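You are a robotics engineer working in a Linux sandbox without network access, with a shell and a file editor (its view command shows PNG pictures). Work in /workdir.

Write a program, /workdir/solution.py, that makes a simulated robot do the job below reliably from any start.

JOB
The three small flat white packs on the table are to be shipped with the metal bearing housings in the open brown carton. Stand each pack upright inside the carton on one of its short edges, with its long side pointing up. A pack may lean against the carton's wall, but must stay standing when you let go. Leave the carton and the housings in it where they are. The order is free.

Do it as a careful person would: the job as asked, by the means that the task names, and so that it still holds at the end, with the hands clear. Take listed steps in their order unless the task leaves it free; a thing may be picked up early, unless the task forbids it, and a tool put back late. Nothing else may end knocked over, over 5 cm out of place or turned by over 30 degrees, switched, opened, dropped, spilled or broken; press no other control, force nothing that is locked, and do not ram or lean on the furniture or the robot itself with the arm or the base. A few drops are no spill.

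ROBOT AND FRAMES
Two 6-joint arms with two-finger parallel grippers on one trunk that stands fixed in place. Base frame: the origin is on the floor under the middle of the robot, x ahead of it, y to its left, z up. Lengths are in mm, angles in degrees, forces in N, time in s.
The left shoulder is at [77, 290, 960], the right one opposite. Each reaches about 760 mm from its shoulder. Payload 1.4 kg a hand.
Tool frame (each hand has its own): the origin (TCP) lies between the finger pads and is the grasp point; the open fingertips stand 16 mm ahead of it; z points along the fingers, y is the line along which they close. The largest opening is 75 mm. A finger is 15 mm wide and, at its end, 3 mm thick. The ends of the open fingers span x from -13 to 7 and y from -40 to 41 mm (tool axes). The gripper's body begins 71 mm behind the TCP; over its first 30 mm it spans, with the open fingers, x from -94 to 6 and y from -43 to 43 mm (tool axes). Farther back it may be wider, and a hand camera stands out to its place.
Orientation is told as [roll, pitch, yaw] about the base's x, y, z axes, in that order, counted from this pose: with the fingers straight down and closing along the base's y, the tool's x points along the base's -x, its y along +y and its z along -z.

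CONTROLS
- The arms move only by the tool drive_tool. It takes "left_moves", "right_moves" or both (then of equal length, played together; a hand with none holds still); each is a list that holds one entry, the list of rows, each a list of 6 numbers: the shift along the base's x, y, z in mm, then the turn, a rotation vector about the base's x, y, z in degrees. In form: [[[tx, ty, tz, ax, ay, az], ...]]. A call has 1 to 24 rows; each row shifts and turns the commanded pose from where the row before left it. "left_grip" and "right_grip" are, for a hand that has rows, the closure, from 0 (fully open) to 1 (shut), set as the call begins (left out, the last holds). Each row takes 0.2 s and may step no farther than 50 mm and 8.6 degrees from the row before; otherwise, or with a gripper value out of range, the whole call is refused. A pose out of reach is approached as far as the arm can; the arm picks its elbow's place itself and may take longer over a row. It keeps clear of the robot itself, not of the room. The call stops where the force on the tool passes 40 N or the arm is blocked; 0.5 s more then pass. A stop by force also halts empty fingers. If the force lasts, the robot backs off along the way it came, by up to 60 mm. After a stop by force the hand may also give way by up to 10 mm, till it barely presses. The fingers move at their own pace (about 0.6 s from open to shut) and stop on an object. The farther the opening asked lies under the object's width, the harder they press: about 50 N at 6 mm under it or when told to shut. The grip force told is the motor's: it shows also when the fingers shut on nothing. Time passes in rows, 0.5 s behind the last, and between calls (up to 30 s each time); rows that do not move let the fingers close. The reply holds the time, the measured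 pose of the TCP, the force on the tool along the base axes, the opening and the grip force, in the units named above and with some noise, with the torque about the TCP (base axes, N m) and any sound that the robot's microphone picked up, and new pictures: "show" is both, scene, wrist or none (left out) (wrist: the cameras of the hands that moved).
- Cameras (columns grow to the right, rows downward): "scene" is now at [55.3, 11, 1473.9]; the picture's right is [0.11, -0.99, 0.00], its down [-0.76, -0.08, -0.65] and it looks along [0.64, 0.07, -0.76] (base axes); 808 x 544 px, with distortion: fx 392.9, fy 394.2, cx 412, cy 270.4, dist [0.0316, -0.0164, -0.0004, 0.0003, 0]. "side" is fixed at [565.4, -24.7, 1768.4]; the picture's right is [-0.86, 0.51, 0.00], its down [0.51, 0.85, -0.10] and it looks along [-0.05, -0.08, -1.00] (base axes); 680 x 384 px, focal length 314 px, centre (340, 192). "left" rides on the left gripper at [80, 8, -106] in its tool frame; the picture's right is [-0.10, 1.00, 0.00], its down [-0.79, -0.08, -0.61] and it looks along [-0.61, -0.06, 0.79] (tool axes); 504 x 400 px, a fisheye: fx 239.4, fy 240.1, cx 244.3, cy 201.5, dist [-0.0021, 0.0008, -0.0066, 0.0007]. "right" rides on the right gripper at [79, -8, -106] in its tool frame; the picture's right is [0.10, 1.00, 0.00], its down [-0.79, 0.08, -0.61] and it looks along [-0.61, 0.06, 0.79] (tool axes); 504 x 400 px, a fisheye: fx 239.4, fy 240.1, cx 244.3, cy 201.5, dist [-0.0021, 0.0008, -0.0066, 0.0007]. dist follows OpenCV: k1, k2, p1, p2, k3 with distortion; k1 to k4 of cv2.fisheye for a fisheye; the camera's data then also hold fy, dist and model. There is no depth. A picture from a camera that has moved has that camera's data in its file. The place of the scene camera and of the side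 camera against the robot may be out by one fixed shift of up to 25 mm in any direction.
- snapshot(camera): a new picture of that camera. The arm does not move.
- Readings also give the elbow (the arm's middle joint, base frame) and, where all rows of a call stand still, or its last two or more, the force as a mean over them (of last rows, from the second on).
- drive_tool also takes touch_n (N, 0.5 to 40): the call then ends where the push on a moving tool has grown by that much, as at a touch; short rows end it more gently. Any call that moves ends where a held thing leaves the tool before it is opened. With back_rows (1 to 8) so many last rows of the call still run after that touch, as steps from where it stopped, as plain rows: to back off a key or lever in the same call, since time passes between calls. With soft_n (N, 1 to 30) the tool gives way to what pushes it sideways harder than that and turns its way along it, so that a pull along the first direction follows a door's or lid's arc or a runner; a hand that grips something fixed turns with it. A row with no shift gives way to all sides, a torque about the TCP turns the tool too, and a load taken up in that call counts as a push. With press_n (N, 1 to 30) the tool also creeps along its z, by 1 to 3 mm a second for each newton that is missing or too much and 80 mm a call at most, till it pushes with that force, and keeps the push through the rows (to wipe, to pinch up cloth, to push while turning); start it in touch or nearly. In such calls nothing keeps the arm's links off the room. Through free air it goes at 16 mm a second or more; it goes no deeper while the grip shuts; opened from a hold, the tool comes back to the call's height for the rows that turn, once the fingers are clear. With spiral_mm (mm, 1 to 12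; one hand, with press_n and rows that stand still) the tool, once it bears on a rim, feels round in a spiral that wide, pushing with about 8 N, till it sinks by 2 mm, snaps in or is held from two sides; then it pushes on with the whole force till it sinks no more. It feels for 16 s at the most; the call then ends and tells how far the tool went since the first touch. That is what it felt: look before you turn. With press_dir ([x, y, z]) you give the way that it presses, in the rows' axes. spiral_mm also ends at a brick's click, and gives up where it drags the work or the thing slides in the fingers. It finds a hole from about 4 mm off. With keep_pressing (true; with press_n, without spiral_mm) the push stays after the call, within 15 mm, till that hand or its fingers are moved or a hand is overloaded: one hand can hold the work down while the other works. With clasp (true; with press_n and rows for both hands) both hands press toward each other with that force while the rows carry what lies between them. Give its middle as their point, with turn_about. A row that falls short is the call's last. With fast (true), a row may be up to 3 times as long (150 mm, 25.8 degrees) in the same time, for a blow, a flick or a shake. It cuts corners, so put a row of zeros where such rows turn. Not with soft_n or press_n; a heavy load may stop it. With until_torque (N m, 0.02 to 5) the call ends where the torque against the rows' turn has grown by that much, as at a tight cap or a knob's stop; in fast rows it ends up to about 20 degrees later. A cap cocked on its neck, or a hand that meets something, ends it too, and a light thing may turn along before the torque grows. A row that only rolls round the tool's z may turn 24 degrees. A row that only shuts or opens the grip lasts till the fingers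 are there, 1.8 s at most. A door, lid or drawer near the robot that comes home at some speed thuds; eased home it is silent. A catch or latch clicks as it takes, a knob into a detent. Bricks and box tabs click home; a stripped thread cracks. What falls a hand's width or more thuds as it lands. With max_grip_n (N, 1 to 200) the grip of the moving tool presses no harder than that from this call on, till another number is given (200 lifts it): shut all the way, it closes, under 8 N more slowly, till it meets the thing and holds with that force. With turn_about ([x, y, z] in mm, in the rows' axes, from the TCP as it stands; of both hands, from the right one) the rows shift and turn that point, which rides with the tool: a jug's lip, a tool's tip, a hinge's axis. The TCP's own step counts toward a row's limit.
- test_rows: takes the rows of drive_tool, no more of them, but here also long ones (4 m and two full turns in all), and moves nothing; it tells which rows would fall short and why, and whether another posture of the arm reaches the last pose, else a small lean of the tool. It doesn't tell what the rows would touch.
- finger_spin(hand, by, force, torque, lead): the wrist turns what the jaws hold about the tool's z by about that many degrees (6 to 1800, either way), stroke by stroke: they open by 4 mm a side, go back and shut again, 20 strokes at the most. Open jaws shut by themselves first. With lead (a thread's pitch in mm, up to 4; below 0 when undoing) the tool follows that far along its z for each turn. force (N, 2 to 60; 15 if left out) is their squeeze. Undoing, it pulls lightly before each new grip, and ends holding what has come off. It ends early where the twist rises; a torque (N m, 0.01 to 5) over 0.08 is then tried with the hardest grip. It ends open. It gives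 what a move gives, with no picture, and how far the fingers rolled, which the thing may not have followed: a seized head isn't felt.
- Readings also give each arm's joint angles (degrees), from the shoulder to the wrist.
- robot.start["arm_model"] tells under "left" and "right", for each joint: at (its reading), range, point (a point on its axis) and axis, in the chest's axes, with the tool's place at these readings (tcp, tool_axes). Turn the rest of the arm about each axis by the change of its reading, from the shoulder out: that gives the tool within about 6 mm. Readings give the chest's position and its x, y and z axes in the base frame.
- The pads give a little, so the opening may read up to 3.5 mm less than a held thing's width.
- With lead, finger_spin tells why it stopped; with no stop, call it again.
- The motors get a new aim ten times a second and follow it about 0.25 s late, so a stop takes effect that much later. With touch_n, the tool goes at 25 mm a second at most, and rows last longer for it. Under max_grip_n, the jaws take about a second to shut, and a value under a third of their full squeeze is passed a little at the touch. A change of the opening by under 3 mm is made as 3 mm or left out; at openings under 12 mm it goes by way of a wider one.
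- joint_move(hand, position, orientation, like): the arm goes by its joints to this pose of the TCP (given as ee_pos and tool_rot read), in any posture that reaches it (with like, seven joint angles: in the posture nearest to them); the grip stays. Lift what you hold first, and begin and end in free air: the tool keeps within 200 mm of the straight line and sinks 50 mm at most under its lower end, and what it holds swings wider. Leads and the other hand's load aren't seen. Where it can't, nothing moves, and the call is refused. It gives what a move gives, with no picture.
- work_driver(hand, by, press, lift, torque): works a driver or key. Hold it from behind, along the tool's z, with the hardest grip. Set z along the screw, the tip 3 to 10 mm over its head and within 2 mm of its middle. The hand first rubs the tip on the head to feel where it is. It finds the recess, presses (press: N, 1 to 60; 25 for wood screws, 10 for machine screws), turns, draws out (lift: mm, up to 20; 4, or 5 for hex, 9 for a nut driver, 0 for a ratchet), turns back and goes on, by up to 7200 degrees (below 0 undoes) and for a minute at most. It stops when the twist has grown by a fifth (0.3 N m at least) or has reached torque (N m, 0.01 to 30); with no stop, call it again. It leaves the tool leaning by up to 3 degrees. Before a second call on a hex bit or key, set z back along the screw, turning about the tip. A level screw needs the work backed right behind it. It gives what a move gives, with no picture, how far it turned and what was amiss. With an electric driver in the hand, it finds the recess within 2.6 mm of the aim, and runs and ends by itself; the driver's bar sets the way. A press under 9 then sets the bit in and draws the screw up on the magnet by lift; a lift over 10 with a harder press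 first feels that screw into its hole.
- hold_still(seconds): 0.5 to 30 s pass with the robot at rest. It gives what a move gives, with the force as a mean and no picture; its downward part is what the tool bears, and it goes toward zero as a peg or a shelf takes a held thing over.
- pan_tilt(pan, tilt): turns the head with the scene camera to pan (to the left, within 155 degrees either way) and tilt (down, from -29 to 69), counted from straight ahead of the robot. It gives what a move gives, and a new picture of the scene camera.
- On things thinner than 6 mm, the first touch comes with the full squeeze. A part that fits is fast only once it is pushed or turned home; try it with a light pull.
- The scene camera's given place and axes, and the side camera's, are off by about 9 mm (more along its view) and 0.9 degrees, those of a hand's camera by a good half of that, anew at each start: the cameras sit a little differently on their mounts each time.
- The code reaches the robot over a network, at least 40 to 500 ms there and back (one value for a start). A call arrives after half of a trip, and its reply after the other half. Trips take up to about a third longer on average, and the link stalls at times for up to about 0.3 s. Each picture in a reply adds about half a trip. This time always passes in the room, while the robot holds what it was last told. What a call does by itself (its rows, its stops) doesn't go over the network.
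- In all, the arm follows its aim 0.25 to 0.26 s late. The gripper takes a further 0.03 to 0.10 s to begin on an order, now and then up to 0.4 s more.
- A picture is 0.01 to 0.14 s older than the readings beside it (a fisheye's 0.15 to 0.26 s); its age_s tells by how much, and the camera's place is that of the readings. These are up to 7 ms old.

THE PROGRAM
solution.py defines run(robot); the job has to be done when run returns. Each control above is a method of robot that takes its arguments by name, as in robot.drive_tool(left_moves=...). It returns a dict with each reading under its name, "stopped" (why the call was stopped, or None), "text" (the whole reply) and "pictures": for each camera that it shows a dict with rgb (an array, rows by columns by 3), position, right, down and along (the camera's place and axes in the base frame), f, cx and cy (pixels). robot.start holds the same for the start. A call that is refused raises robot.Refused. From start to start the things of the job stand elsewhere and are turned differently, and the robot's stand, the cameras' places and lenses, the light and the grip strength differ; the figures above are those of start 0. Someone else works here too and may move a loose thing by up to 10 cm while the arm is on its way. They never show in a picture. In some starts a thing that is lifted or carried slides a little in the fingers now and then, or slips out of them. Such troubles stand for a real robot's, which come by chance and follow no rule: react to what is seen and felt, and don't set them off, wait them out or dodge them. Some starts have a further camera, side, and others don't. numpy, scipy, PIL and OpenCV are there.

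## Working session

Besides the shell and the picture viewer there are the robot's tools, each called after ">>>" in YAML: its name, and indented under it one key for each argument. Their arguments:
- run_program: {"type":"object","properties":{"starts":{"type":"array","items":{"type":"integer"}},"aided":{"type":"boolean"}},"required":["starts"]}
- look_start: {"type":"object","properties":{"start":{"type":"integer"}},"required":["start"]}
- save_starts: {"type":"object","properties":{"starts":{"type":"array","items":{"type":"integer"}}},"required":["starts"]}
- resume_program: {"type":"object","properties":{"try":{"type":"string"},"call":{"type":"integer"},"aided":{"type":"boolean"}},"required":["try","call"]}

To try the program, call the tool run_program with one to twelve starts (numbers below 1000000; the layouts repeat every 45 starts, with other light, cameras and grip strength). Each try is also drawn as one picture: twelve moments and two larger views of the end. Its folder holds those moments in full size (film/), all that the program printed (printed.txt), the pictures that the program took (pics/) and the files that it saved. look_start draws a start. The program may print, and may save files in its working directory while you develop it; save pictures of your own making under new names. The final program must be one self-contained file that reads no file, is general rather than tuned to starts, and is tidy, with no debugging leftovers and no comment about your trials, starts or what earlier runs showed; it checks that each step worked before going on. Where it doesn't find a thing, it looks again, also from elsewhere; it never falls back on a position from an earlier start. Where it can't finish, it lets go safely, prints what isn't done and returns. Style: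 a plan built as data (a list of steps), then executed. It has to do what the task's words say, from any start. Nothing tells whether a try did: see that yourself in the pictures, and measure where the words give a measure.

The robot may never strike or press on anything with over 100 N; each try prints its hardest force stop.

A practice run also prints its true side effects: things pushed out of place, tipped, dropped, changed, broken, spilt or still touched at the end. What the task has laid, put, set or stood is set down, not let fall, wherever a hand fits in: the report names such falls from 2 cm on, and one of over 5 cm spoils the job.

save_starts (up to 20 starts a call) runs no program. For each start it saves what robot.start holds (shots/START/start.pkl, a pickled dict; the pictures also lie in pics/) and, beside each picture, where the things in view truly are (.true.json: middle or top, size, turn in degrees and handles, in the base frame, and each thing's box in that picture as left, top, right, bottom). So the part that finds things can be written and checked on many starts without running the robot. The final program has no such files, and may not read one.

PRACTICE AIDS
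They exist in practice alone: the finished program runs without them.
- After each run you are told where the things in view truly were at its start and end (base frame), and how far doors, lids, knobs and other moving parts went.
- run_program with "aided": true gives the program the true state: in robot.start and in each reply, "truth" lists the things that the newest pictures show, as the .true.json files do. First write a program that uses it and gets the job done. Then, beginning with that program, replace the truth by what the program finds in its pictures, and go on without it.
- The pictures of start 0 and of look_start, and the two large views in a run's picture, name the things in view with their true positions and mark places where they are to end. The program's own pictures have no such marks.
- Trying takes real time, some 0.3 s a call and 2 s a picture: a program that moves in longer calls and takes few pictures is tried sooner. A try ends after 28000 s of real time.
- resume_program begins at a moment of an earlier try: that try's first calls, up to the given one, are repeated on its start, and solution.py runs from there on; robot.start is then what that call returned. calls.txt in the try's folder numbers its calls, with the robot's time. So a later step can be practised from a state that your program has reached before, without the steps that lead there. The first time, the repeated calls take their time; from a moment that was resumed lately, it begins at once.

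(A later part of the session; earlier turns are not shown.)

View /workdir/v/a.png

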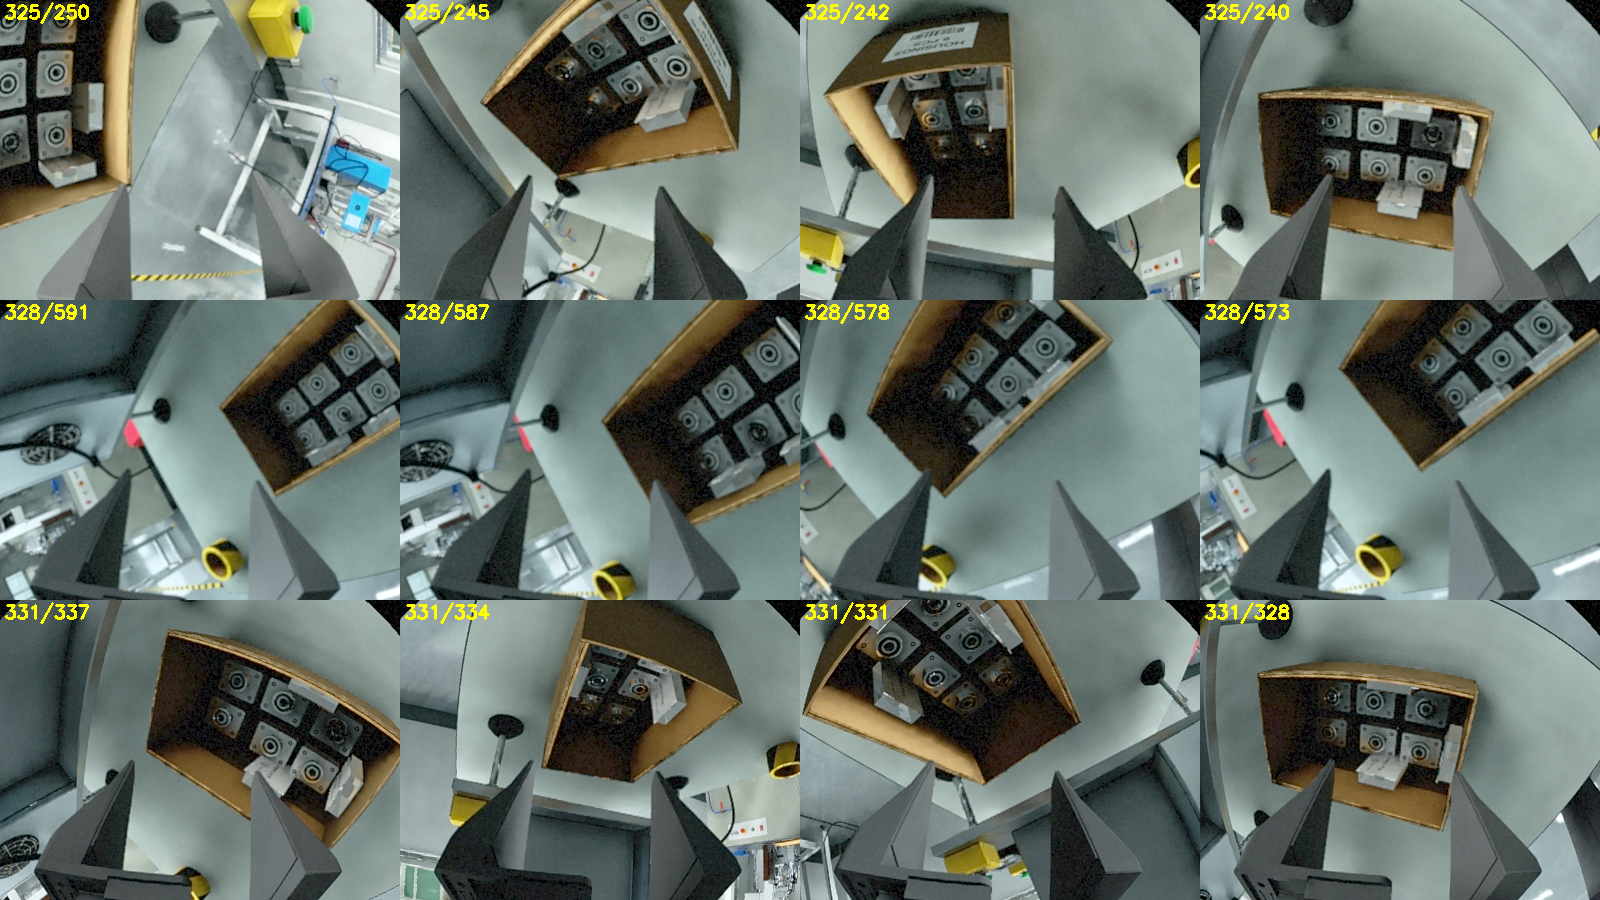

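>>> run_program:
  starts: [336,337,338,339,340,341,342,343,344,345,346]
  aided: false

```text
start 336: the program ran to its end; ended at 440 s after 253 calls; force stops 0; side effects: none; picture: runs/065_start336/film.png
truly, at the start (base frame, mm): blister pack middle [500.0, -40.0, 758.0], turned -165.0 degrees; housing carton top [583.0, 106.0, 753.0], turned -166.0 degrees; blister pack middle [642.0, 343.0, 758.0], turned -85.0 degrees; blister pack middle [449.0, 303.0, 758.0], turned -67.0 degrees; roll of hazard tape middle [434.0, 425.0, 774.0], turned -90.0 degrees; bearing in the bearing housing middle [515.0, 118.0, 776.0], slid to 0.0 (shut 0.0, open 7.0); bearing housing middle [515.0, 118.0, 763.0], turned -165.0 degrees; bearing in the bearing housing middle [574.0, 132.0, 776.0], slid to 0.0 (shut 0.0, open 7.0); bearing in the bearing housing middle [529.0, 61.0, 776.0], slid to 0.0 (shut 0.0, open 7.0); bearing housing middle [574.0, 132.0, 763.0], turned -166.0 degrees; bearing housing middle [529.0, 61.0, 763.0], turned -167.0 degrees; open carton middle [583.0, 106.0, 806.0], turned -166.0 degrees; bearing in the bearing housing middle [593.0, 80.0, 776.0], slid to 0.0 (shut 0.0, open 7.0); bearing housing middle [593.0, 80.0, 763.0], turned -166.0 degrees; bearing in the bearing housing middle [644.0, 147.0, 776.0], slid to 0.0 (shut 0.0, open 7.0); bearing housing middle [644.0, 147.0, 763.0], turned -168.0 degrees
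truly, at the end (base frame, mm): blister pack middle [578.0, 163.0, 788.0], turned -107.0 degrees; housing carton top [583.0, 106.0, 753.0], turned -166.0 degrees; blister pack middle [490.0, 81.0, 788.0], turned 73.0 degrees; blister pack middle [606.0, 49.0, 788.0], turned -107.0 degrees; roll of hazard tape middle [434.0, 425.0, 774.0], turned -90.0 degrees
truly, parts that move: bearing in the bearing housing slides from 0 (shut) to 7 (open) mm: 0 at the start, 0 to 0 on the way, 0 at the end
look for a pack that was lost over the carton
survey the table
orient the left arm
orient the right arm
survey the table
look for hidden packs
confirm that the next place is free
grip the pack with the left hand
turn the pack upright
stand the pack in the carton
check that the pack stands
confirm that the next place is free
trouble: a pack stands too near the place that was meant for the next one
look for a pack that was lost over the carton
survey the table
look for hidden packs
confirm that the next place is free
draw the pack nearer
grip the pack with the right hand
turn the pack upright
stand the pack in the carton
check that the pack stands
confirm that the next place is free
draw the pack nearer
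grip the pack with the left hand
turn the pack upright
stand the pack in the carton
check that the pack stands
check that the pack stands
check that the pack stands
park the left arm
park the right arm

start 337: the program ran to its end; ended at 354 s after 207 calls; force stops 0; side effects: none; picture: runs/065_start337/film.png
truly, at the start (base frame, mm): blister pack middle [351.0, -129.0, 758.0], turned -5.0 degrees; housing carton top [391.0, 41.0, 753.0], turned -88.0 degrees; blister pack middle [591.0, 293.0, 758.0], turned 177.0 degrees; blister pack middle [459.0, 292.0, 758.0], turned 42.0 degrees; bearing in the bearing housing middle [365.0, -23.0, 776.0], slid to 0.0 (shut 0.0, open 7.0); bearing in the bearing housing middle [364.0, 37.0, 776.0], slid to 0.0 (shut 0.0, open 7.0); bearing housing middle [365.0, -23.0, 763.0], turned -87.0 degrees; open carton middle [391.0, 41.0, 806.0], turned -88.0 degrees; bearing housing middle [364.0, 37.0, 763.0], turned -88.0 degrees; bearing in the bearing housing middle [364.0, 109.0, 776.0], slid to 0.0 (shut 0.0, open 7.0); bearing in the bearing housing middle [424.0, -22.0, 776.0], slid to 0.0 (shut 0.0, open 7.0); bearing housing middle [364.0, 109.0, 763.0], turned -90.0 degrees; bearing in the bearing housing middle [418.0, 46.0, 776.0], slid to 0.0 (shut 0.0, open 7.0); bearing housing middle [424.0, -22.0, 763.0], turned -89.0 degrees; bearing housing middle [418.0, 46.0, 763.0], turned -87.0 degrees; bearing in the bearing housing middle [416.0, 105.0, 776.0], slid to 0.0 (shut 0.0, open 7.0)
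truly, at the end (base frame, mm): blister pack middle [334.0, 22.0, 788.0], turned -41.0 degrees; housing carton top [391.0, 41.0, 753.0], turned -88.0 degrees; blister pack middle [408.0, 137.0, 788.0], turned 139.0 degrees; blister pack middle [333.0, 94.0, 788.0], turned -41.0 degrees; roll of hazard tape middle [355.0, 418.0, 774.0], turned -90.0 degrees; bearing in the bearing housing middle [364.0, 108.0, 776.0], slid to 0.0 (shut 0.0, open 7.0); bearing housing middle [364.0, 108.0, 763.0], turned -89.0 degrees; bearing in the bearing housing middle [416.0, 104.0, 776.0], slid to 0.0 (shut 0.0, open 7.0)
truly, parts that move: bearing in the bearing housing slides from 0 (shut) to 7 (open) mm: 0 at the start, 0 to 0 on the way, 0 at the end
look for a pack that was lost over the carton
survey the table
orient the left arm
orient the right arm
survey the table
look for hidden packs
confirm that the next place is free
grip the pack with the left hand
turn the pack upright
stand the pack in the carton
check that the pack stands
confirm that the next place is free
grip the pack with the left hand
turn the pack upright
stand the pack in the carton
check that the pack stands
confirm that the next place is free
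draw the pack nearer
grip the pack with the left hand
turn the pack upright
stand the pack in the carton
check that the pack stands
check that the pack stands
check that the pack stands
park the left arm
park the right arm

start 338: the program ran to its end; ended at 444 s after 239 calls; force stops 0; side effects: none; picture: runs/065_start338/film.png
truly, at the start (base frame, mm): blister pack middle [312.0, -521.0, 758.0], turned 152.0 degrees; housing carton top [465.0, -405.0, 753.0], turned -124.0 degrees; blister pack middle [699.0, -345.0, 758.0], turned -135.0 degrees; blister pack middle [540.0, -195.0, 758.0], turned 76.0 degrees; bearing in the bearing housing middle [406.0, -442.0, 776.0], slid to 0.0 (shut 0.0, open 7.0); bearing in the bearing housing middle [441.0, -392.0, 776.0], slid to 0.0 (shut 0.0, open 7.0); bearing housing middle [406.0, -442.0, 763.0], turned -123.0 degrees; bearing housing middle [441.0, -392.0, 763.0], turned -124.0 degrees; open carton middle [465.0, -405.0, 806.0], turned -124.0 degrees; bearing in the bearing housing middle [483.0, -334.0, 776.0], slid to 0.0 (shut 0.0, open 7.0); bearing in the bearing housing middle [454.0, -475.0, 776.0], slid to 0.0 (shut 0.0, open 7.0); bearing housing middle [483.0, -334.0, 763.0], turned -126.0 degrees; bearing in the bearing housing middle [489.0, -418.0, 776.0], slid to 0.0 (shut 0.0, open 7.0); bearing housing middle [454.0, -475.0, 763.0], turned -125.0 degrees; bearing housing middle [489.0, -418.0, 763.0], turned -124.0 degrees; bearing in the bearing housing middle [523.0, -368.0, 776.0], slid to 0.0 (shut 0.0, open 7.0)
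truly, at the end (base frame, mm): blister pack middle [420.0, -497.0, 788.0], turned -180.0 degrees; housing carton top [465.0, -405.0, 753.0], turned -124.0 degrees; blister pack middle [457.0, -324.0, 788.0], turned -180.0 degrees; blister pack middle [388.0, -427.0, 788.0], turned 0.0 degrees; bearing in the bearing housing middle [410.0, -444.0, 776.0], slid to 0.0 (shut 0.0, open 7.0); bearing housing middle [410.0, -444.0, 763.0], turned -126.0 degrees; bearing in the bearing housing middle [441.0, -392.0, 776.0], slid to 0.0 (shut 0.0, open 7.0); open carton middle [465.0, -405.0, 806.0], turned -124.0 degrees; bearing in the bearing housing middle [454.0, -475.0, 776.0], slid to 0.0 (shut 0.0, open 7.0); bearing housing middle [441.0, -392.0, 763.0], turned -124.0 degrees; bearing housing middle [454.0, -475.0, 763.0], turned -126.0 degrees; servo press left start button middle [497.0, -655.0, 960.0], slid to -0.0 (shut 0.0, open 5.0); bearing in the bearing housing middle [489.0, -418.0, 776.0], slid to 0.0 (shut 0.0, open 7.0); bearing housing middle [489.0, -418.0, 763.0], turned -124.0 degrees; bearing in the bearing housing middle [484.0, -335.0, 776.0], slid to 0.0 (shut 0.0, open 7.0); bearing housing middle [484.0, -335.0, 763.0], turned -125.0 degrees
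truly, parts that move: bearing in the bearing housing slides from 0 (shut) to 7 (open) mm: 0 at the start, 0 to 0 on the way, 0 at the end; servo press left start button slides from 0 (shut) to 5 (open) mm: -0 at the start, -0 to -0 on the way, -0 at the end
look for a pack that was lost over the carton
survey the table
orient the left arm
orient the right arm
survey the table
look for hidden packs
confirm that the next place is free
draw the pack nearer
grip the pack with the right hand
turn the pack upright
stand the pack in the carton
check that the pack stands
confirm that the next place is free
draw the pack nearer
grip the pack with the right hand
turn the pack upright
stand the pack in the carton
check that the pack stands
confirm that the next place is free
trouble: a pack stands too near the place that was meant for the next one
look for a pack that was lost over the carton
survey the table
look for hidden packs
confirm that the next place is free
draw the pack nearer
grip the pack with the right hand
turn the pack upright
stand the pack in the carton
check that the pack stands
check that the pack stands
check that the pack stands
park the left arm
park the right arm

start 339: the program ran to its end; ended at 334 s after 202 calls; force stops 0; side effects: none; picture: runs/065_start339/film.png
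truly, at the start (base frame, mm): blister pack middle [486.0, -212.0, 758.0], turned -93.0 degrees; housing carton top [502.0, -38.0, 753.0], turned -26.0 degrees; blister pack middle [648.0, 214.0, 758.0], turned -40.0 degrees; blister pack middle [466.0, 270.0, 758.0], turned 13.0 degrees; roll of hazard tape middle [472.0, 375.0, 774.0], turned -90.0 degrees; bearing in the bearing housing middle [429.0, -30.0, 776.0], slid to 0.0 (shut 0.0, open 7.0); bearing housing middle [429.0, -30.0, 763.0], turned -28.0 degrees; bearing in the bearing housing middle [457.0, 14.0, 776.0], slid to 0.0 (shut 0.0, open 7.0); bearing housing middle [457.0, 14.0, 763.0], turned -26.0 degrees; open carton middle [502.0, -38.0, 806.0], turned -26.0 degrees; bearing in the bearing housing middle [493.0, -64.0, 776.0], slid to 0.0 (shut 0.0, open 7.0); bearing housing middle [493.0, -64.0, 763.0], turned -26.0 degrees; bearing in the bearing housing middle [511.0, -12.0, 776.0], slid to 0.0 (shut 0.0, open 7.0); bearing housing middle [511.0, -12.0, 763.0], turned -26.0 degrees; bearing in the bearing housing middle [546.0, -91.0, 776.0], slid to 0.0 (shut 0.0, open 7.0); bearing housing middle [546.0, -91.0, 763.0], turned -25.0 degrees
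truly, at the end (base frame, mm): blister pack middle [509.0, -103.0, 788.0], turned -166.0 degrees; housing carton top [502.0, -38.0, 753.0], turned -26.0 degrees; blister pack middle [486.0, 31.0, 788.0], turned 14.0 degrees; blister pack middle [441.0, -68.0, 788.0], turned 14.0 degrees; roll of hazard tape middle [472.0, 375.0, 774.0], turned -90.0 degrees
truly, parts that move: bearing in the bearing housing slides from 0 (shut) to 7 (open) mm: 0 at the start, 0 to 0 on the way, 0 at the end
look for a pack that was lost over the carton
survey the table
orient the left arm
orient the right arm
survey the table
look for hidden packs
confirm that the next place is free
grip the pack with the left hand
trouble: the left hand does not see the pack where it was
look for a pack that was lost over the carton
survey the table
look for hidden packs
confirm that the next place is free
grip the pack with the right hand
turn the pack upright
stand the pack in the carton
check that the pack stands
confirm that the next place is free
grip the pack with the left hand
turn the pack upright
stand the pack in the carton
check that the pack stands
confirm that the next place is free
grip the pack with the left hand
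turn the pack upright
stand the pack in the carton
check that the pack stands
check that the pack stands
check that the pack stands
park the left arm
park the right arm

start 340: the program ran to its end; ended at 330 s after 201 calls; force stops 0; side effects: none; picture: runs/065_start340/film.png
truly, at the start (base frame, mm): blister pack middle [411.0, -212.0, 758.0], turned -163.0 degrees; housing carton top [499.0, -10.0, 753.0], turned -168.0 degrees; blister pack middle [518.0, 223.0, 758.0], turned 39.0 degrees; blister pack middle [404.0, 235.0, 758.0], turned 46.0 degrees; roll of hazard tape middle [340.0, 375.0, 774.0], turned -90.0 degrees; bearing in the bearing housing middle [431.0, 4.0, 776.0], slid to 0.0 (shut 0.0, open 7.0); bearing housing middle [431.0, 4.0, 763.0], turned -167.0 degrees; bearing in the bearing housing middle [491.0, 16.0, 776.0], slid to 0.0 (shut 0.0, open 7.0); bearing housing middle [491.0, 16.0, 763.0], turned -168.0 degrees; open carton middle [499.0, -10.0, 806.0], turned -168.0 degrees; bearing in the bearing housing middle [443.0, -53.0, 776.0], slid to 0.0 (shut 0.0, open 7.0); bearing in the bearing housing middle [561.0, 28.0, 776.0], slid to 0.0 (shut 0.0, open 7.0); bearing housing middle [443.0, -53.0, 763.0], turned -169.0 degrees; bearing housing middle [561.0, 28.0, 763.0], turned -170.0 degrees; bearing in the bearing housing middle [508.0, -36.0, 776.0], slid to 0.0 (shut 0.0, open 7.0); bearing housing middle [508.0, -36.0, 763.0], turned -168.0 degrees
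truly, at the end (base frame, mm): blister pack middle [524.0, -62.0, 788.0], turned -105.0 degrees; housing carton top [499.0, -10.0, 753.0], turned -168.0 degrees; blister pack middle [438.0, 34.0, 788.0], turned 75.0 degrees; blister pack middle [449.0, -79.0, 788.0], turned 75.0 degrees; roll of hazard tape middle [340.0, 375.0, 774.0], turned -90.0 degrees
truly, parts that move: bearing in the bearing housing slides from 0 (shut) to 7 (open) mm: 0 at the start, 0 to 0 on the way, 0 at the end
look for a pack that was lost over the carton
survey the table
orient the left arm
orient the right arm
survey the table
look for hidden packs
confirm that the next place is free
grip the pack with the right hand
turn the pack upright
stand the pack in the carton
check that the pack stands
confirm that the next place is free
trouble: a pack stands too near the place that was meant for the next one
look for a pack that was lost over the carton
survey the table
look for hidden packs
confirm that the next place is free
grip the pack with the left hand
turn the pack upright
stand the pack in the carton
check that the pack stands
confirm that the next place is free
grip the pack with the right hand
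turn the pack upright
stand the pack in the carton
check that the pack stands
check that the pack stands
check that the pack stands
park the left arm
park the right arm

start 341: the program ran to its end; ended at 921 s after 499 calls; force stops 0; side effects: none; picture: runs/065_start341/film.png
truly, at the start (base frame, mm): blister pack middle [550.0, -215.0, 758.0], turned -165.0 degrees; housing carton top [556.0, 11.0, 753.0], turned -11.0 degrees; blister pack middle [744.0, 200.0, 758.0], turned -90.0 degrees; blister pack middle [611.0, 257.0, 758.0], turned 136.0 degrees; bearing in the bearing housing middle [499.0, 50.0, 776.0], slid to 0.0 (shut 0.0, open 7.0); bearing housing middle [499.0, 50.0, 763.0], turned -11.0 degrees; bearing in the bearing housing middle [484.0, 0.0, 776.0], slid to 0.0 (shut 0.0, open 7.0); bearing housing middle [484.0, 0.0, 763.0], turned -13.0 degrees; bearing in the bearing housing middle [558.0, 38.0, 776.0], slid to 0.0 (shut 0.0, open 7.0); open carton middle [556.0, 11.0, 806.0], turned -11.0 degrees; bearing housing middle [558.0, 38.0, 763.0], turned -11.0 degrees; bearing in the bearing housing middle [554.0, -16.0, 776.0], slid to 0.0 (shut 0.0, open 7.0); roll of hazard tape middle [549.0, 375.0, 774.0], turned -90.0 degrees; bearing housing middle [554.0, -16.0, 763.0], turned -11.0 degrees; bearing in the bearing housing middle [625.0, 29.0, 776.0], slid to 0.0 (shut 0.0, open 7.0); bearing housing middle [625.0, 29.0, 763.0], turned -12.0 degrees
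truly, at the end (base frame, mm): blister pack middle [505.0, -36.0, 788.0], turned -162.0 degrees; housing carton top [558.0, 11.0, 753.0], turned -12.0 degrees; blister pack middle [467.0, 51.0, 788.0], turned -174.0 degrees; blister pack middle [586.0, 64.0, 788.0], turned 18.0 degrees; roll of hazard tape middle [549.0, 375.0, 774.0], turned -90.0 degrees
truly, parts that move: bearing in the bearing housing slides from 0 (shut) to 7 (open) mm: 0 at the start, 0 to 0 on the way, 0 at the end
look for a pack that was lost over the carton
survey the table
orient the left arm
orient the right arm
survey the table
look for hidden packs
confirm that the next place is free
grip the pack with the right hand
turn the pack upright
trouble: the pack slipped out of the fingers
look for a pack that was lost over the carton
survey the table
look for hidden packs
confirm that the next place is free
grip the pack with the right hand
turn the pack upright
stand the pack in the carton
check that the pack stands
confirm that the next place is free
grip the pack with the left hand
turn the pack upright
stand the pack in the carton
check that the pack stands
trouble: no pack is seen standing where it was put
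look for a pack that was lost over the carton
survey the table
look for hidden packs
draw the fallen pack into the open
confirm that the next place is free
draw the pack nearer
grip the pack with the left hand
turn the pack upright
trouble: the pack slipped out of the fingers
look for a pack that was lost over the carton
survey the table
look for hidden packs
pick up the fallen pack
confirm that the next place is free
lay the pack down for the left hand
grip the pack with the left hand
trouble: the pack slipped out of the fingers
look for a pack that was lost over the carton
survey the table
look for hidden packs
confirm that the next place is free
grip the pack with the left hand
turn the pack upright
stand the pack in the carton
check that the pack stands
confirm that the next place is free
trouble: a pack stands too near the place that was meant for the next one
look for a pack that was lost over the carton
survey the table
look for hidden packs
confirm that the next place is free
draw the pack nearer
grip the pack with the left hand
turn the pack upright
trouble: there is no place to turn the pack upright
look for a pack that was lost over the carton
survey the table
look for hidden packs
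confirm that the next place is free
lay the pack down for the left hand
grip the pack with the left hand
turn the pack upright
trouble: the pack slipped out of the fingers
look for a pack that was lost over the carton
survey the table
look for hidden packs
confirm that the next place is free
grip the pack with the left hand
turn the pack upright
stand the pack in the carton
check that the pack stands
check that the pack stands
check that the pack stands
park the left arm
park the right arm

start 342: the program ran to its end; ended at 534 s after 300 calls; force stops 0; side effects: none; picture: runs/065_start342/film.png
truly, at the start (base frame, mm): blister pack middle [649.0, -230.0, 758.0], turned -158.0 degrees; housing carton top [543.0, -48.0, 753.0], turned 20.0 degrees; blister pack middle [689.0, 229.0, 758.0], turned 5.0 degrees; blister pack middle [480.0, 120.0, 758.0], turned -57.0 degrees; roll of hazard tape middle [507.0, 325.0, 774.0], turned -90.0 degrees; bearing in the bearing housing middle [474.0, -45.0, 776.0], slid to 0.0 (shut 0.0, open 7.0); bearing housing middle [474.0, -45.0, 763.0], turned 20.0 degrees; bearing in the bearing housing middle [530.0, -24.0, 776.0], slid to 0.0 (shut 0.0, open 7.0); bearing housing middle [530.0, -24.0, 763.0], turned 21.0 degrees; open carton middle [543.0, -48.0, 806.0], turned 20.0 degrees; bearing in the bearing housing middle [487.0, -95.0, 776.0], slid to 0.0 (shut 0.0, open 7.0); bearing housing middle [487.0, -95.0, 763.0], turned 18.0 degrees; bearing in the bearing housing middle [592.0, 3.0, 776.0], slid to 0.0 (shut 0.0, open 7.0); bearing housing middle [592.0, 3.0, 763.0], turned 19.0 degrees; bearing in the bearing housing middle [555.0, -73.0, 776.0], slid to 0.0 (shut 0.0, open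 7.0); bearing housing middle [555.0, -73.0, 763.0], turned 20.0 degrees
truly, at the end (base frame, mm): blister pack middle [576.0, -95.0, 788.0], turned 160.0 degrees; housing carton top [543.0, -48.0, 753.0], turned 20.0 degrees; blister pack middle [496.0, -5.0, 788.0], turned -20.0 degrees; blister pack middle [442.0, -58.0, 788.0], turned -20.0 degrees; roll of hazard tape middle [507.0, 325.0, 774.0], turned -90.0 degrees
truly, parts that move: bearing in the bearing housing slides from 0 (shut) to 7 (open) mm: 0 at the start, 0 to 0 on the way, 0 at the end; servo press left start button slides from 0 (shut) to 5 (open) mm: -0 at the start, -0 to -0 on the way, -0 at the end
look for a pack that was lost over the carton
survey the table
orient the left arm
orient the right arm
survey the table
look for hidden packs
confirm that the next place is free
grip the pack with the left hand
trouble: the pack slipped out of the fingers
look for a pack that was lost over the carton
survey the table
look for hidden packs
confirm that the next place is free
grip the pack with the left hand
turn the pack upright
trouble: the pack slipped out of the fingers
look for a pack that was lost over the carton
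survey the table
look for hidden packs
confirm that the next place is free
grip the pack with the right hand
trouble: the right hand does not see the pack where it was
look for a pack that was lost over the carton
survey the table
look for hidden packs
confirm that the next place is free
grip the pack with the left hand
turn the pack upright
stand the pack in the carton
check that the pack stands
confirm that the next place is free
grip the pack with the right hand
turn the pack upright
stand the pack in the carton
check that the pack stands
confirm that the next place is free
trouble: a pack stands too near the place that was meant for the next one
look for a pack that was lost over the carton
survey the table
look for hidden packs
confirm that the next place is free
grip the pack with the right hand
trouble: the right hand has no way to grip the pack
look for a pack that was lost over the carton
survey the table
look for hidden packs
confirm that the next place is free
grip the pack with the right hand
trouble: the right hand does not see the pack where it was
look for a pack that was lost over the carton
survey the table
look for hidden packs
confirm that the next place is free
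draw the pack nearer
grip the pack with the right hand
turn the pack upright
stand the pack in the carton
check that the pack stands
check that the pack stands
check that the pack stands
park the left arm
park the right arm

start 343: the program ran to its end; ended at 343 s after 188 calls; force stops 0; side effects: none; picture: runs/065_start343/film.png
truly, at the start (base frame, mm): blister pack middle [463.0, -208.0, 758.0], turned -154.0 degrees; housing carton top [347.0, -25.0, 753.0], turned 92.0 degrees; blister pack middle [580.0, 151.0, 758.0], turned 118.0 degrees; blister pack middle [450.0, 226.0, 758.0], turned 153.0 degrees; bearing in the bearing housing middle [372.0, 39.0, 776.0], slid to 0.0 (shut 0.0, open 7.0); bearing in the bearing housing middle [313.0, 37.0, 776.0], slid to 0.0 (shut 0.0, open 7.0); bearing housing middle [372.0, 39.0, 763.0], turned 94.0 degrees; bearing housing middle [313.0, 37.0, 763.0], turned 91.0 degrees; open carton middle [347.0, -25.0, 806.0], turned 92.0 degrees; bearing in the bearing housing middle [374.0, -21.0, 776.0], slid to 0.0 (shut 0.0, open 7.0); bearing in the bearing housing middle [320.0, -30.0, 776.0], slid to 0.0 (shut 0.0, open 7.0); bearing housing middle [374.0, -21.0, 763.0], turned 92.0 degrees; roll of hazard tape middle [305.0, 432.0, 774.0], turned -90.0 degrees; bearing housing middle [320.0, -30.0, 763.0], turned 93.0 degrees; bearing in the bearing housing middle [323.0, -90.0, 776.0], slid to 0.0 (shut 0.0, open 7.0); bearing in the bearing housing middle [375.0, -93.0, 776.0], slid to 0.0 (shut 0.0, open 7.0)
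truly, at the end (base frame, mm): blister pack middle [294.0, -92.0, 788.0], turned -180.0 degrees; housing carton top [347.0, -25.0, 753.0], turned 92.0 degrees; blister pack middle [290.0, -14.0, 788.0], turned -180.0 degrees; blister pack middle [357.0, 71.0, 788.0], turned -180.0 degrees; roll of hazard tape middle [305.0, 432.0, 774.0], turned -90.0 degrees; bearing in the bearing housing middle [323.0, -90.0, 776.0], slid to 0.0 (shut 0.0, open 7.0); bearing housing middle [323.0, -90.0, 763.0], turned 92.0 degrees; bearing in the bearing housing middle [375.0, -93.0, 776.0], slid to 0.0 (shut 0.0, open 7.0); bearing housing middle [375.0, -93.0, 763.0], turned 90.0 degrees
truly, parts that move: bearing in the bearing housing slides from 0 (shut) to 7 (open) mm: 0 at the start, 0 to 0 on the way, 0 at the end
look for a pack that was lost over the carton
survey the table
orient the left arm
orient the right arm
survey the table
look for hidden packs
confirm that the next place is free
grip the pack with the right hand
turn the pack upright
stand the pack in the carton
check that the pack stands
confirm that the next place is free
trouble: a pack stands too near the place that was meant for the next one
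look for a pack that was lost over the carton
survey the table
look for hidden packs
confirm that the next place is free
grip the pack with the left hand
turn the pack upright
stand the pack in the carton
check that the pack stands
confirm that the next place is free
grip the pack with the left hand
turn the pack upright
stand the pack in the carton
check that the pack stands
check that the pack stands
check that the pack stands
park the left arm
park the right arm

start 344: the program ran to its end; ended at 431 s after 232 calls; force stops 0; side effects: none; picture: runs/065_start344/film.png
truly, at the start (base frame, mm): blister pack middle [374.0, -92.0, 758.0], turned 14.0 degrees; housing carton top [450.0, 64.0, 753.0], turned 162.0 degrees; blister pack middle [484.0, 239.0, 758.0], turned -83.0 degrees; blister pack middle [450.0, 355.0, 758.0], turned -178.0 degrees; roll of hazard tape middle [340.0, 425.0, 774.0], turned -90.0 degrees; bearing in the bearing housing middle [399.0, 110.0, 776.0], slid to 0.0 (shut 0.0, open 7.0); bearing housing middle [399.0, 110.0, 763.0], turned 163.0 degrees; bearing in the bearing housing middle [456.0, 91.0, 776.0], slid to 0.0 (shut 0.0, open 7.0); bearing housing middle [456.0, 91.0, 763.0], turned 162.0 degrees; open carton middle [450.0, 64.0, 806.0], turned 162.0 degrees; bearing in the bearing housing middle [380.0, 55.0, 776.0], slid to 0.0 (shut 0.0, open 7.0); bearing housing middle [380.0, 55.0, 763.0], turned 161.0 degrees; bearing in the bearing housing middle [445.0, 37.0, 776.0], slid to 0.0 (shut 0.0, open 7.0); bearing in the bearing housing middle [523.0, 66.0, 776.0], slid to 0.0 (shut 0.0, open 7.0); bearing housing middle [445.0, 37.0, 763.0], turned 162.0 degrees; bearing housing middle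 [523.0, 66.0, 763.0], turned 160.0 degrees
truly, at the end (base frame, mm): blister pack middle [418.0, 132.0, 788.0], turned -141.0 degrees; housing carton top [450.0, 63.0, 753.0], turned 162.0 degrees; blister pack middle [487.0, -5.0, 788.0], turned -141.0 degrees; blister pack middle [492.0, 107.0, 788.0], turned 39.0 degrees; roll of hazard tape middle [340.0, 425.0, 774.0], turned -90.0 degrees; bearing in the bearing housing middle [398.0, 109.0, 776.0], slid to 0.0 (shut 0.0, open 7.0); bearing housing middle [398.0, 109.0, 763.0], turned 161.0 degrees
truly, parts that move: bearing in the bearing housing slides from 0 (shut) to 7 (open) mm: 0 at the start, 0 to 0 on the way, 0 at the end
look for a pack that was lost over the carton
survey the table
orient the left arm
orient the right arm
survey the table
look for hidden packs
confirm that the next place is free
grip the pack with the left hand
trouble: the left hand does not see the pack where it was
look for a pack that was lost over the carton
survey the table
look for hidden packs
confirm that the next place is free
grip the pack with the left hand
turn the pack upright
stand the pack in the carton
check that the pack stands
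confirm that the next place is free
grip the pack with the left hand
turn the pack upright
trouble: the pack slipped out of the fingers
look for a pack that was lost over the carton
survey the table
look for hidden packs
confirm that the next place is free
draw the pack nearer
grip the pack with the left hand
turn the pack upright
stand the pack in the carton
check that the pack stands
confirm that the next place is free
trouble: a pack stands too near the place that was meant for the next one
look for a pack that was lost over the carton
survey the table
look for hidden packs
confirm that the next place is free
draw the pack nearer
grip the pack with the left hand
turn the pack upright
stand the pack in the carton
check that the pack stands
check that the pack stands
check that the pack stands
park the left arm
park the right arm

start 345: the program ran to its end; ended at 391 s after 223 calls; force stops 0; side effects: none; picture: runs/065_start345/film.png
truly, at the start (base frame, mm): blister pack middle [486.0, -190.0, 758.0], turned 153.0 degrees; housing carton top [635.0, -21.0, 753.0], turned -15.0 degrees; blister pack middle [724.0, 200.0, 758.0], turned -90.0 degrees; blister pack middle [493.0, 255.0, 758.0], turned 158.0 degrees; roll of hazard tape middle [529.0, 375.0, 774.0], turned -90.0 degrees; bearing in the bearing housing middle [580.0, 21.0, 776.0], slid to 0.0 (shut 0.0, open 7.0); bearing housing middle [580.0, 21.0, 763.0], turned -15.0 degrees; bearing in the bearing housing middle [562.0, -28.0, 776.0], slid to 0.0 (shut 0.0, open 7.0); bearing housing middle [562.0, -28.0, 763.0], turned -17.0 degrees; bearing in the bearing housing middle [638.0, 6.0, 776.0], slid to 0.0 (shut 0.0, open 7.0); bearing housing middle [638.0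, 6.0, 763.0], turned -14.0 degrees; open carton middle [635.0, -21.0, 806.0], turned -15.0 degrees; bearing in the bearing housing middle [631.0, -48.0, 776.0], slid to 0.0 (shut 0.0, open 7.0); bearing housing middle [631.0, -48.0, 763.0], turned -15.0 degrees
truly, at the end (base frame, mm): blister pack middle [547.0, 31.0, 788.0], turned 110.0 degrees; housing carton top [636.0, -21.0, 753.0], turned -15.0 degrees; blister pack middle [628.0, -75.0, 788.0], turned 109.0 degrees; blister pack middle [663.0, 30.0, 788.0], turned 110.0 degrees; roll of hazard tape middle [529.0, 375.0, 774.0], turned -90.0 degrees
truly, parts that move: bearing in the bearing housing slides from 0 (shut) to 7 (open) mm: 0 at the start, 0 to 0 on the way, 0 at the end; servo press left start button slides from 0 (shut) to 5 (open) mm: -0 at the start, -0 to -0 on the way, -0 at the end
look for a pack that was lost over the carton
survey the table
orient the left arm
orient the right arm
survey the table
look for hidden packs
confirm that the next place is free
grip the pack with the left hand
trouble: the left hand does not see the pack where it was
look for a pack that was lost over the carton
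survey the table
look for hidden packs
confirm that the next place is free
grip the pack with the right hand
turn the pack upright
stand the pack in the carton
check that the pack stands
confirm that the next place is free
grip the pack with the left hand
turn the pack upright
stand the pack in the carton
check that the pack stands
confirm that the next place is free
draw the pack nearer
grip the pack with the right hand
turn the pack upright
stand the pack in the carton
check that the pack stands
check that the pack stands
check that the pack stands
park the left arm
park the right arm

start 346: the program ran to its end; ended at 578 s after 324 calls; force stops 0; side effects: none; picture: runs/065_start346/film.png
truly, at the start (base frame, mm): blister pack middle [573.0, -216.0, 758.0], turned 173.0 degrees; housing carton top [637.0, -31.0, 753.0], turned -147.0 degrees; blister pack middle [749.0, 200.0, 758.0], turned -90.0 degrees; blister pack middle [659.0, 206.0, 758.0], turned -172.0 degrees; roll of hazard tape middle [554.0, 375.0, 774.0], turned -90.0 degrees; bearing in the bearing housing middle [569.0, -42.0, 776.0], slid to 0.0 (shut 0.0, open 7.0); bearing housing middle [569.0, -42.0, 763.0], turned -146.0 degrees; bearing in the bearing housing middle [620.0, -10.0, 776.0], slid to 0.0 (shut 0.0, open 7.0); bearing housing middle [620.0, -10.0, 763.0], turned -147.0 degrees; open carton middle [637.0, -31.0, 806.0], turned -147.0 degrees; bearing in the bearing housing middle [681.0, 27.0, 776.0], slid to 0.0 (shut 0.0, open 7.0); bearing in the bearing housing middle [600.0, -92.0, 776.0], slid to 0.0 (shut 0.0, open 7.0); bearing housing middle [681.0, 27.0, 763.0], turned -149.0 degrees; bearing housing middle [600.0, -92.0, 763.0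], turned -148.0 degrees; bearing in the bearing housing middle [655.0, -52.0, 776.0], slid to 0.0 (shut 0.0, open 7.0); bearing housing middle [655.0, -52.0, 763.0], turned -146.0 degrees
truly, at the end (base frame, mm): blister pack middle [546.0, -76.0, 788.0], turned -113.0 degrees; housing carton top [637.0, -31.0, 753.0], turned -147.0 degrees; blister pack middle [670.0, -79.0, 788.0], turned -113.0 degrees; blister pack middle [614.0, 19.0, 788.0], turned -113.0 degrees; roll of hazard tape middle [554.0, 375.0, 774.0], turned -90.0 degrees
truly, parts that move: bearing in the bearing housing slides from 0 (shut) to 7 (open) mm: 0 at the start, 0 to 0 on the way, 0 at the end; servo press left start button slides from 0 (shut) to 5 (open) mm: -0 at the start, -0 to -0 on the way, -0 at the end
look for a pack that was lost over the carton
survey the table
orient the left arm
orient the right arm
survey the table
look for hidden packs
confirm that the next place is free
grip the pack with the right hand
turn the pack upright
stand the pack in the carton
check that the pack stands
confirm that the next place is free
draw the pack nearer
grip the pack with the right hand
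turn the pack upright
stand the pack in the carton
trouble: the right hand cannot get the pack down to the carton's floor
look for a pack that was lost over the carton
survey the table
look for hidden packs
confirm that the next place is free
turn the pack upright
stand the pack in the carton
trouble: the pack does not hang in the fingers as it should
look for a pack that was lost over the carton
survey the table
look for hidden packs
confirm that the next place is free
lay the pack down for the right hand
grip the pack with the right hand
turn the pack upright
stand the pack in the carton
check that the pack stands
confirm that the next place is free
draw the pack nearer
grip the pack with the right hand
turn the pack upright
stand the pack in the carton
check that the pack stands
check that the pack stands
check that the pack stands
park the left arm
park the right arm
```

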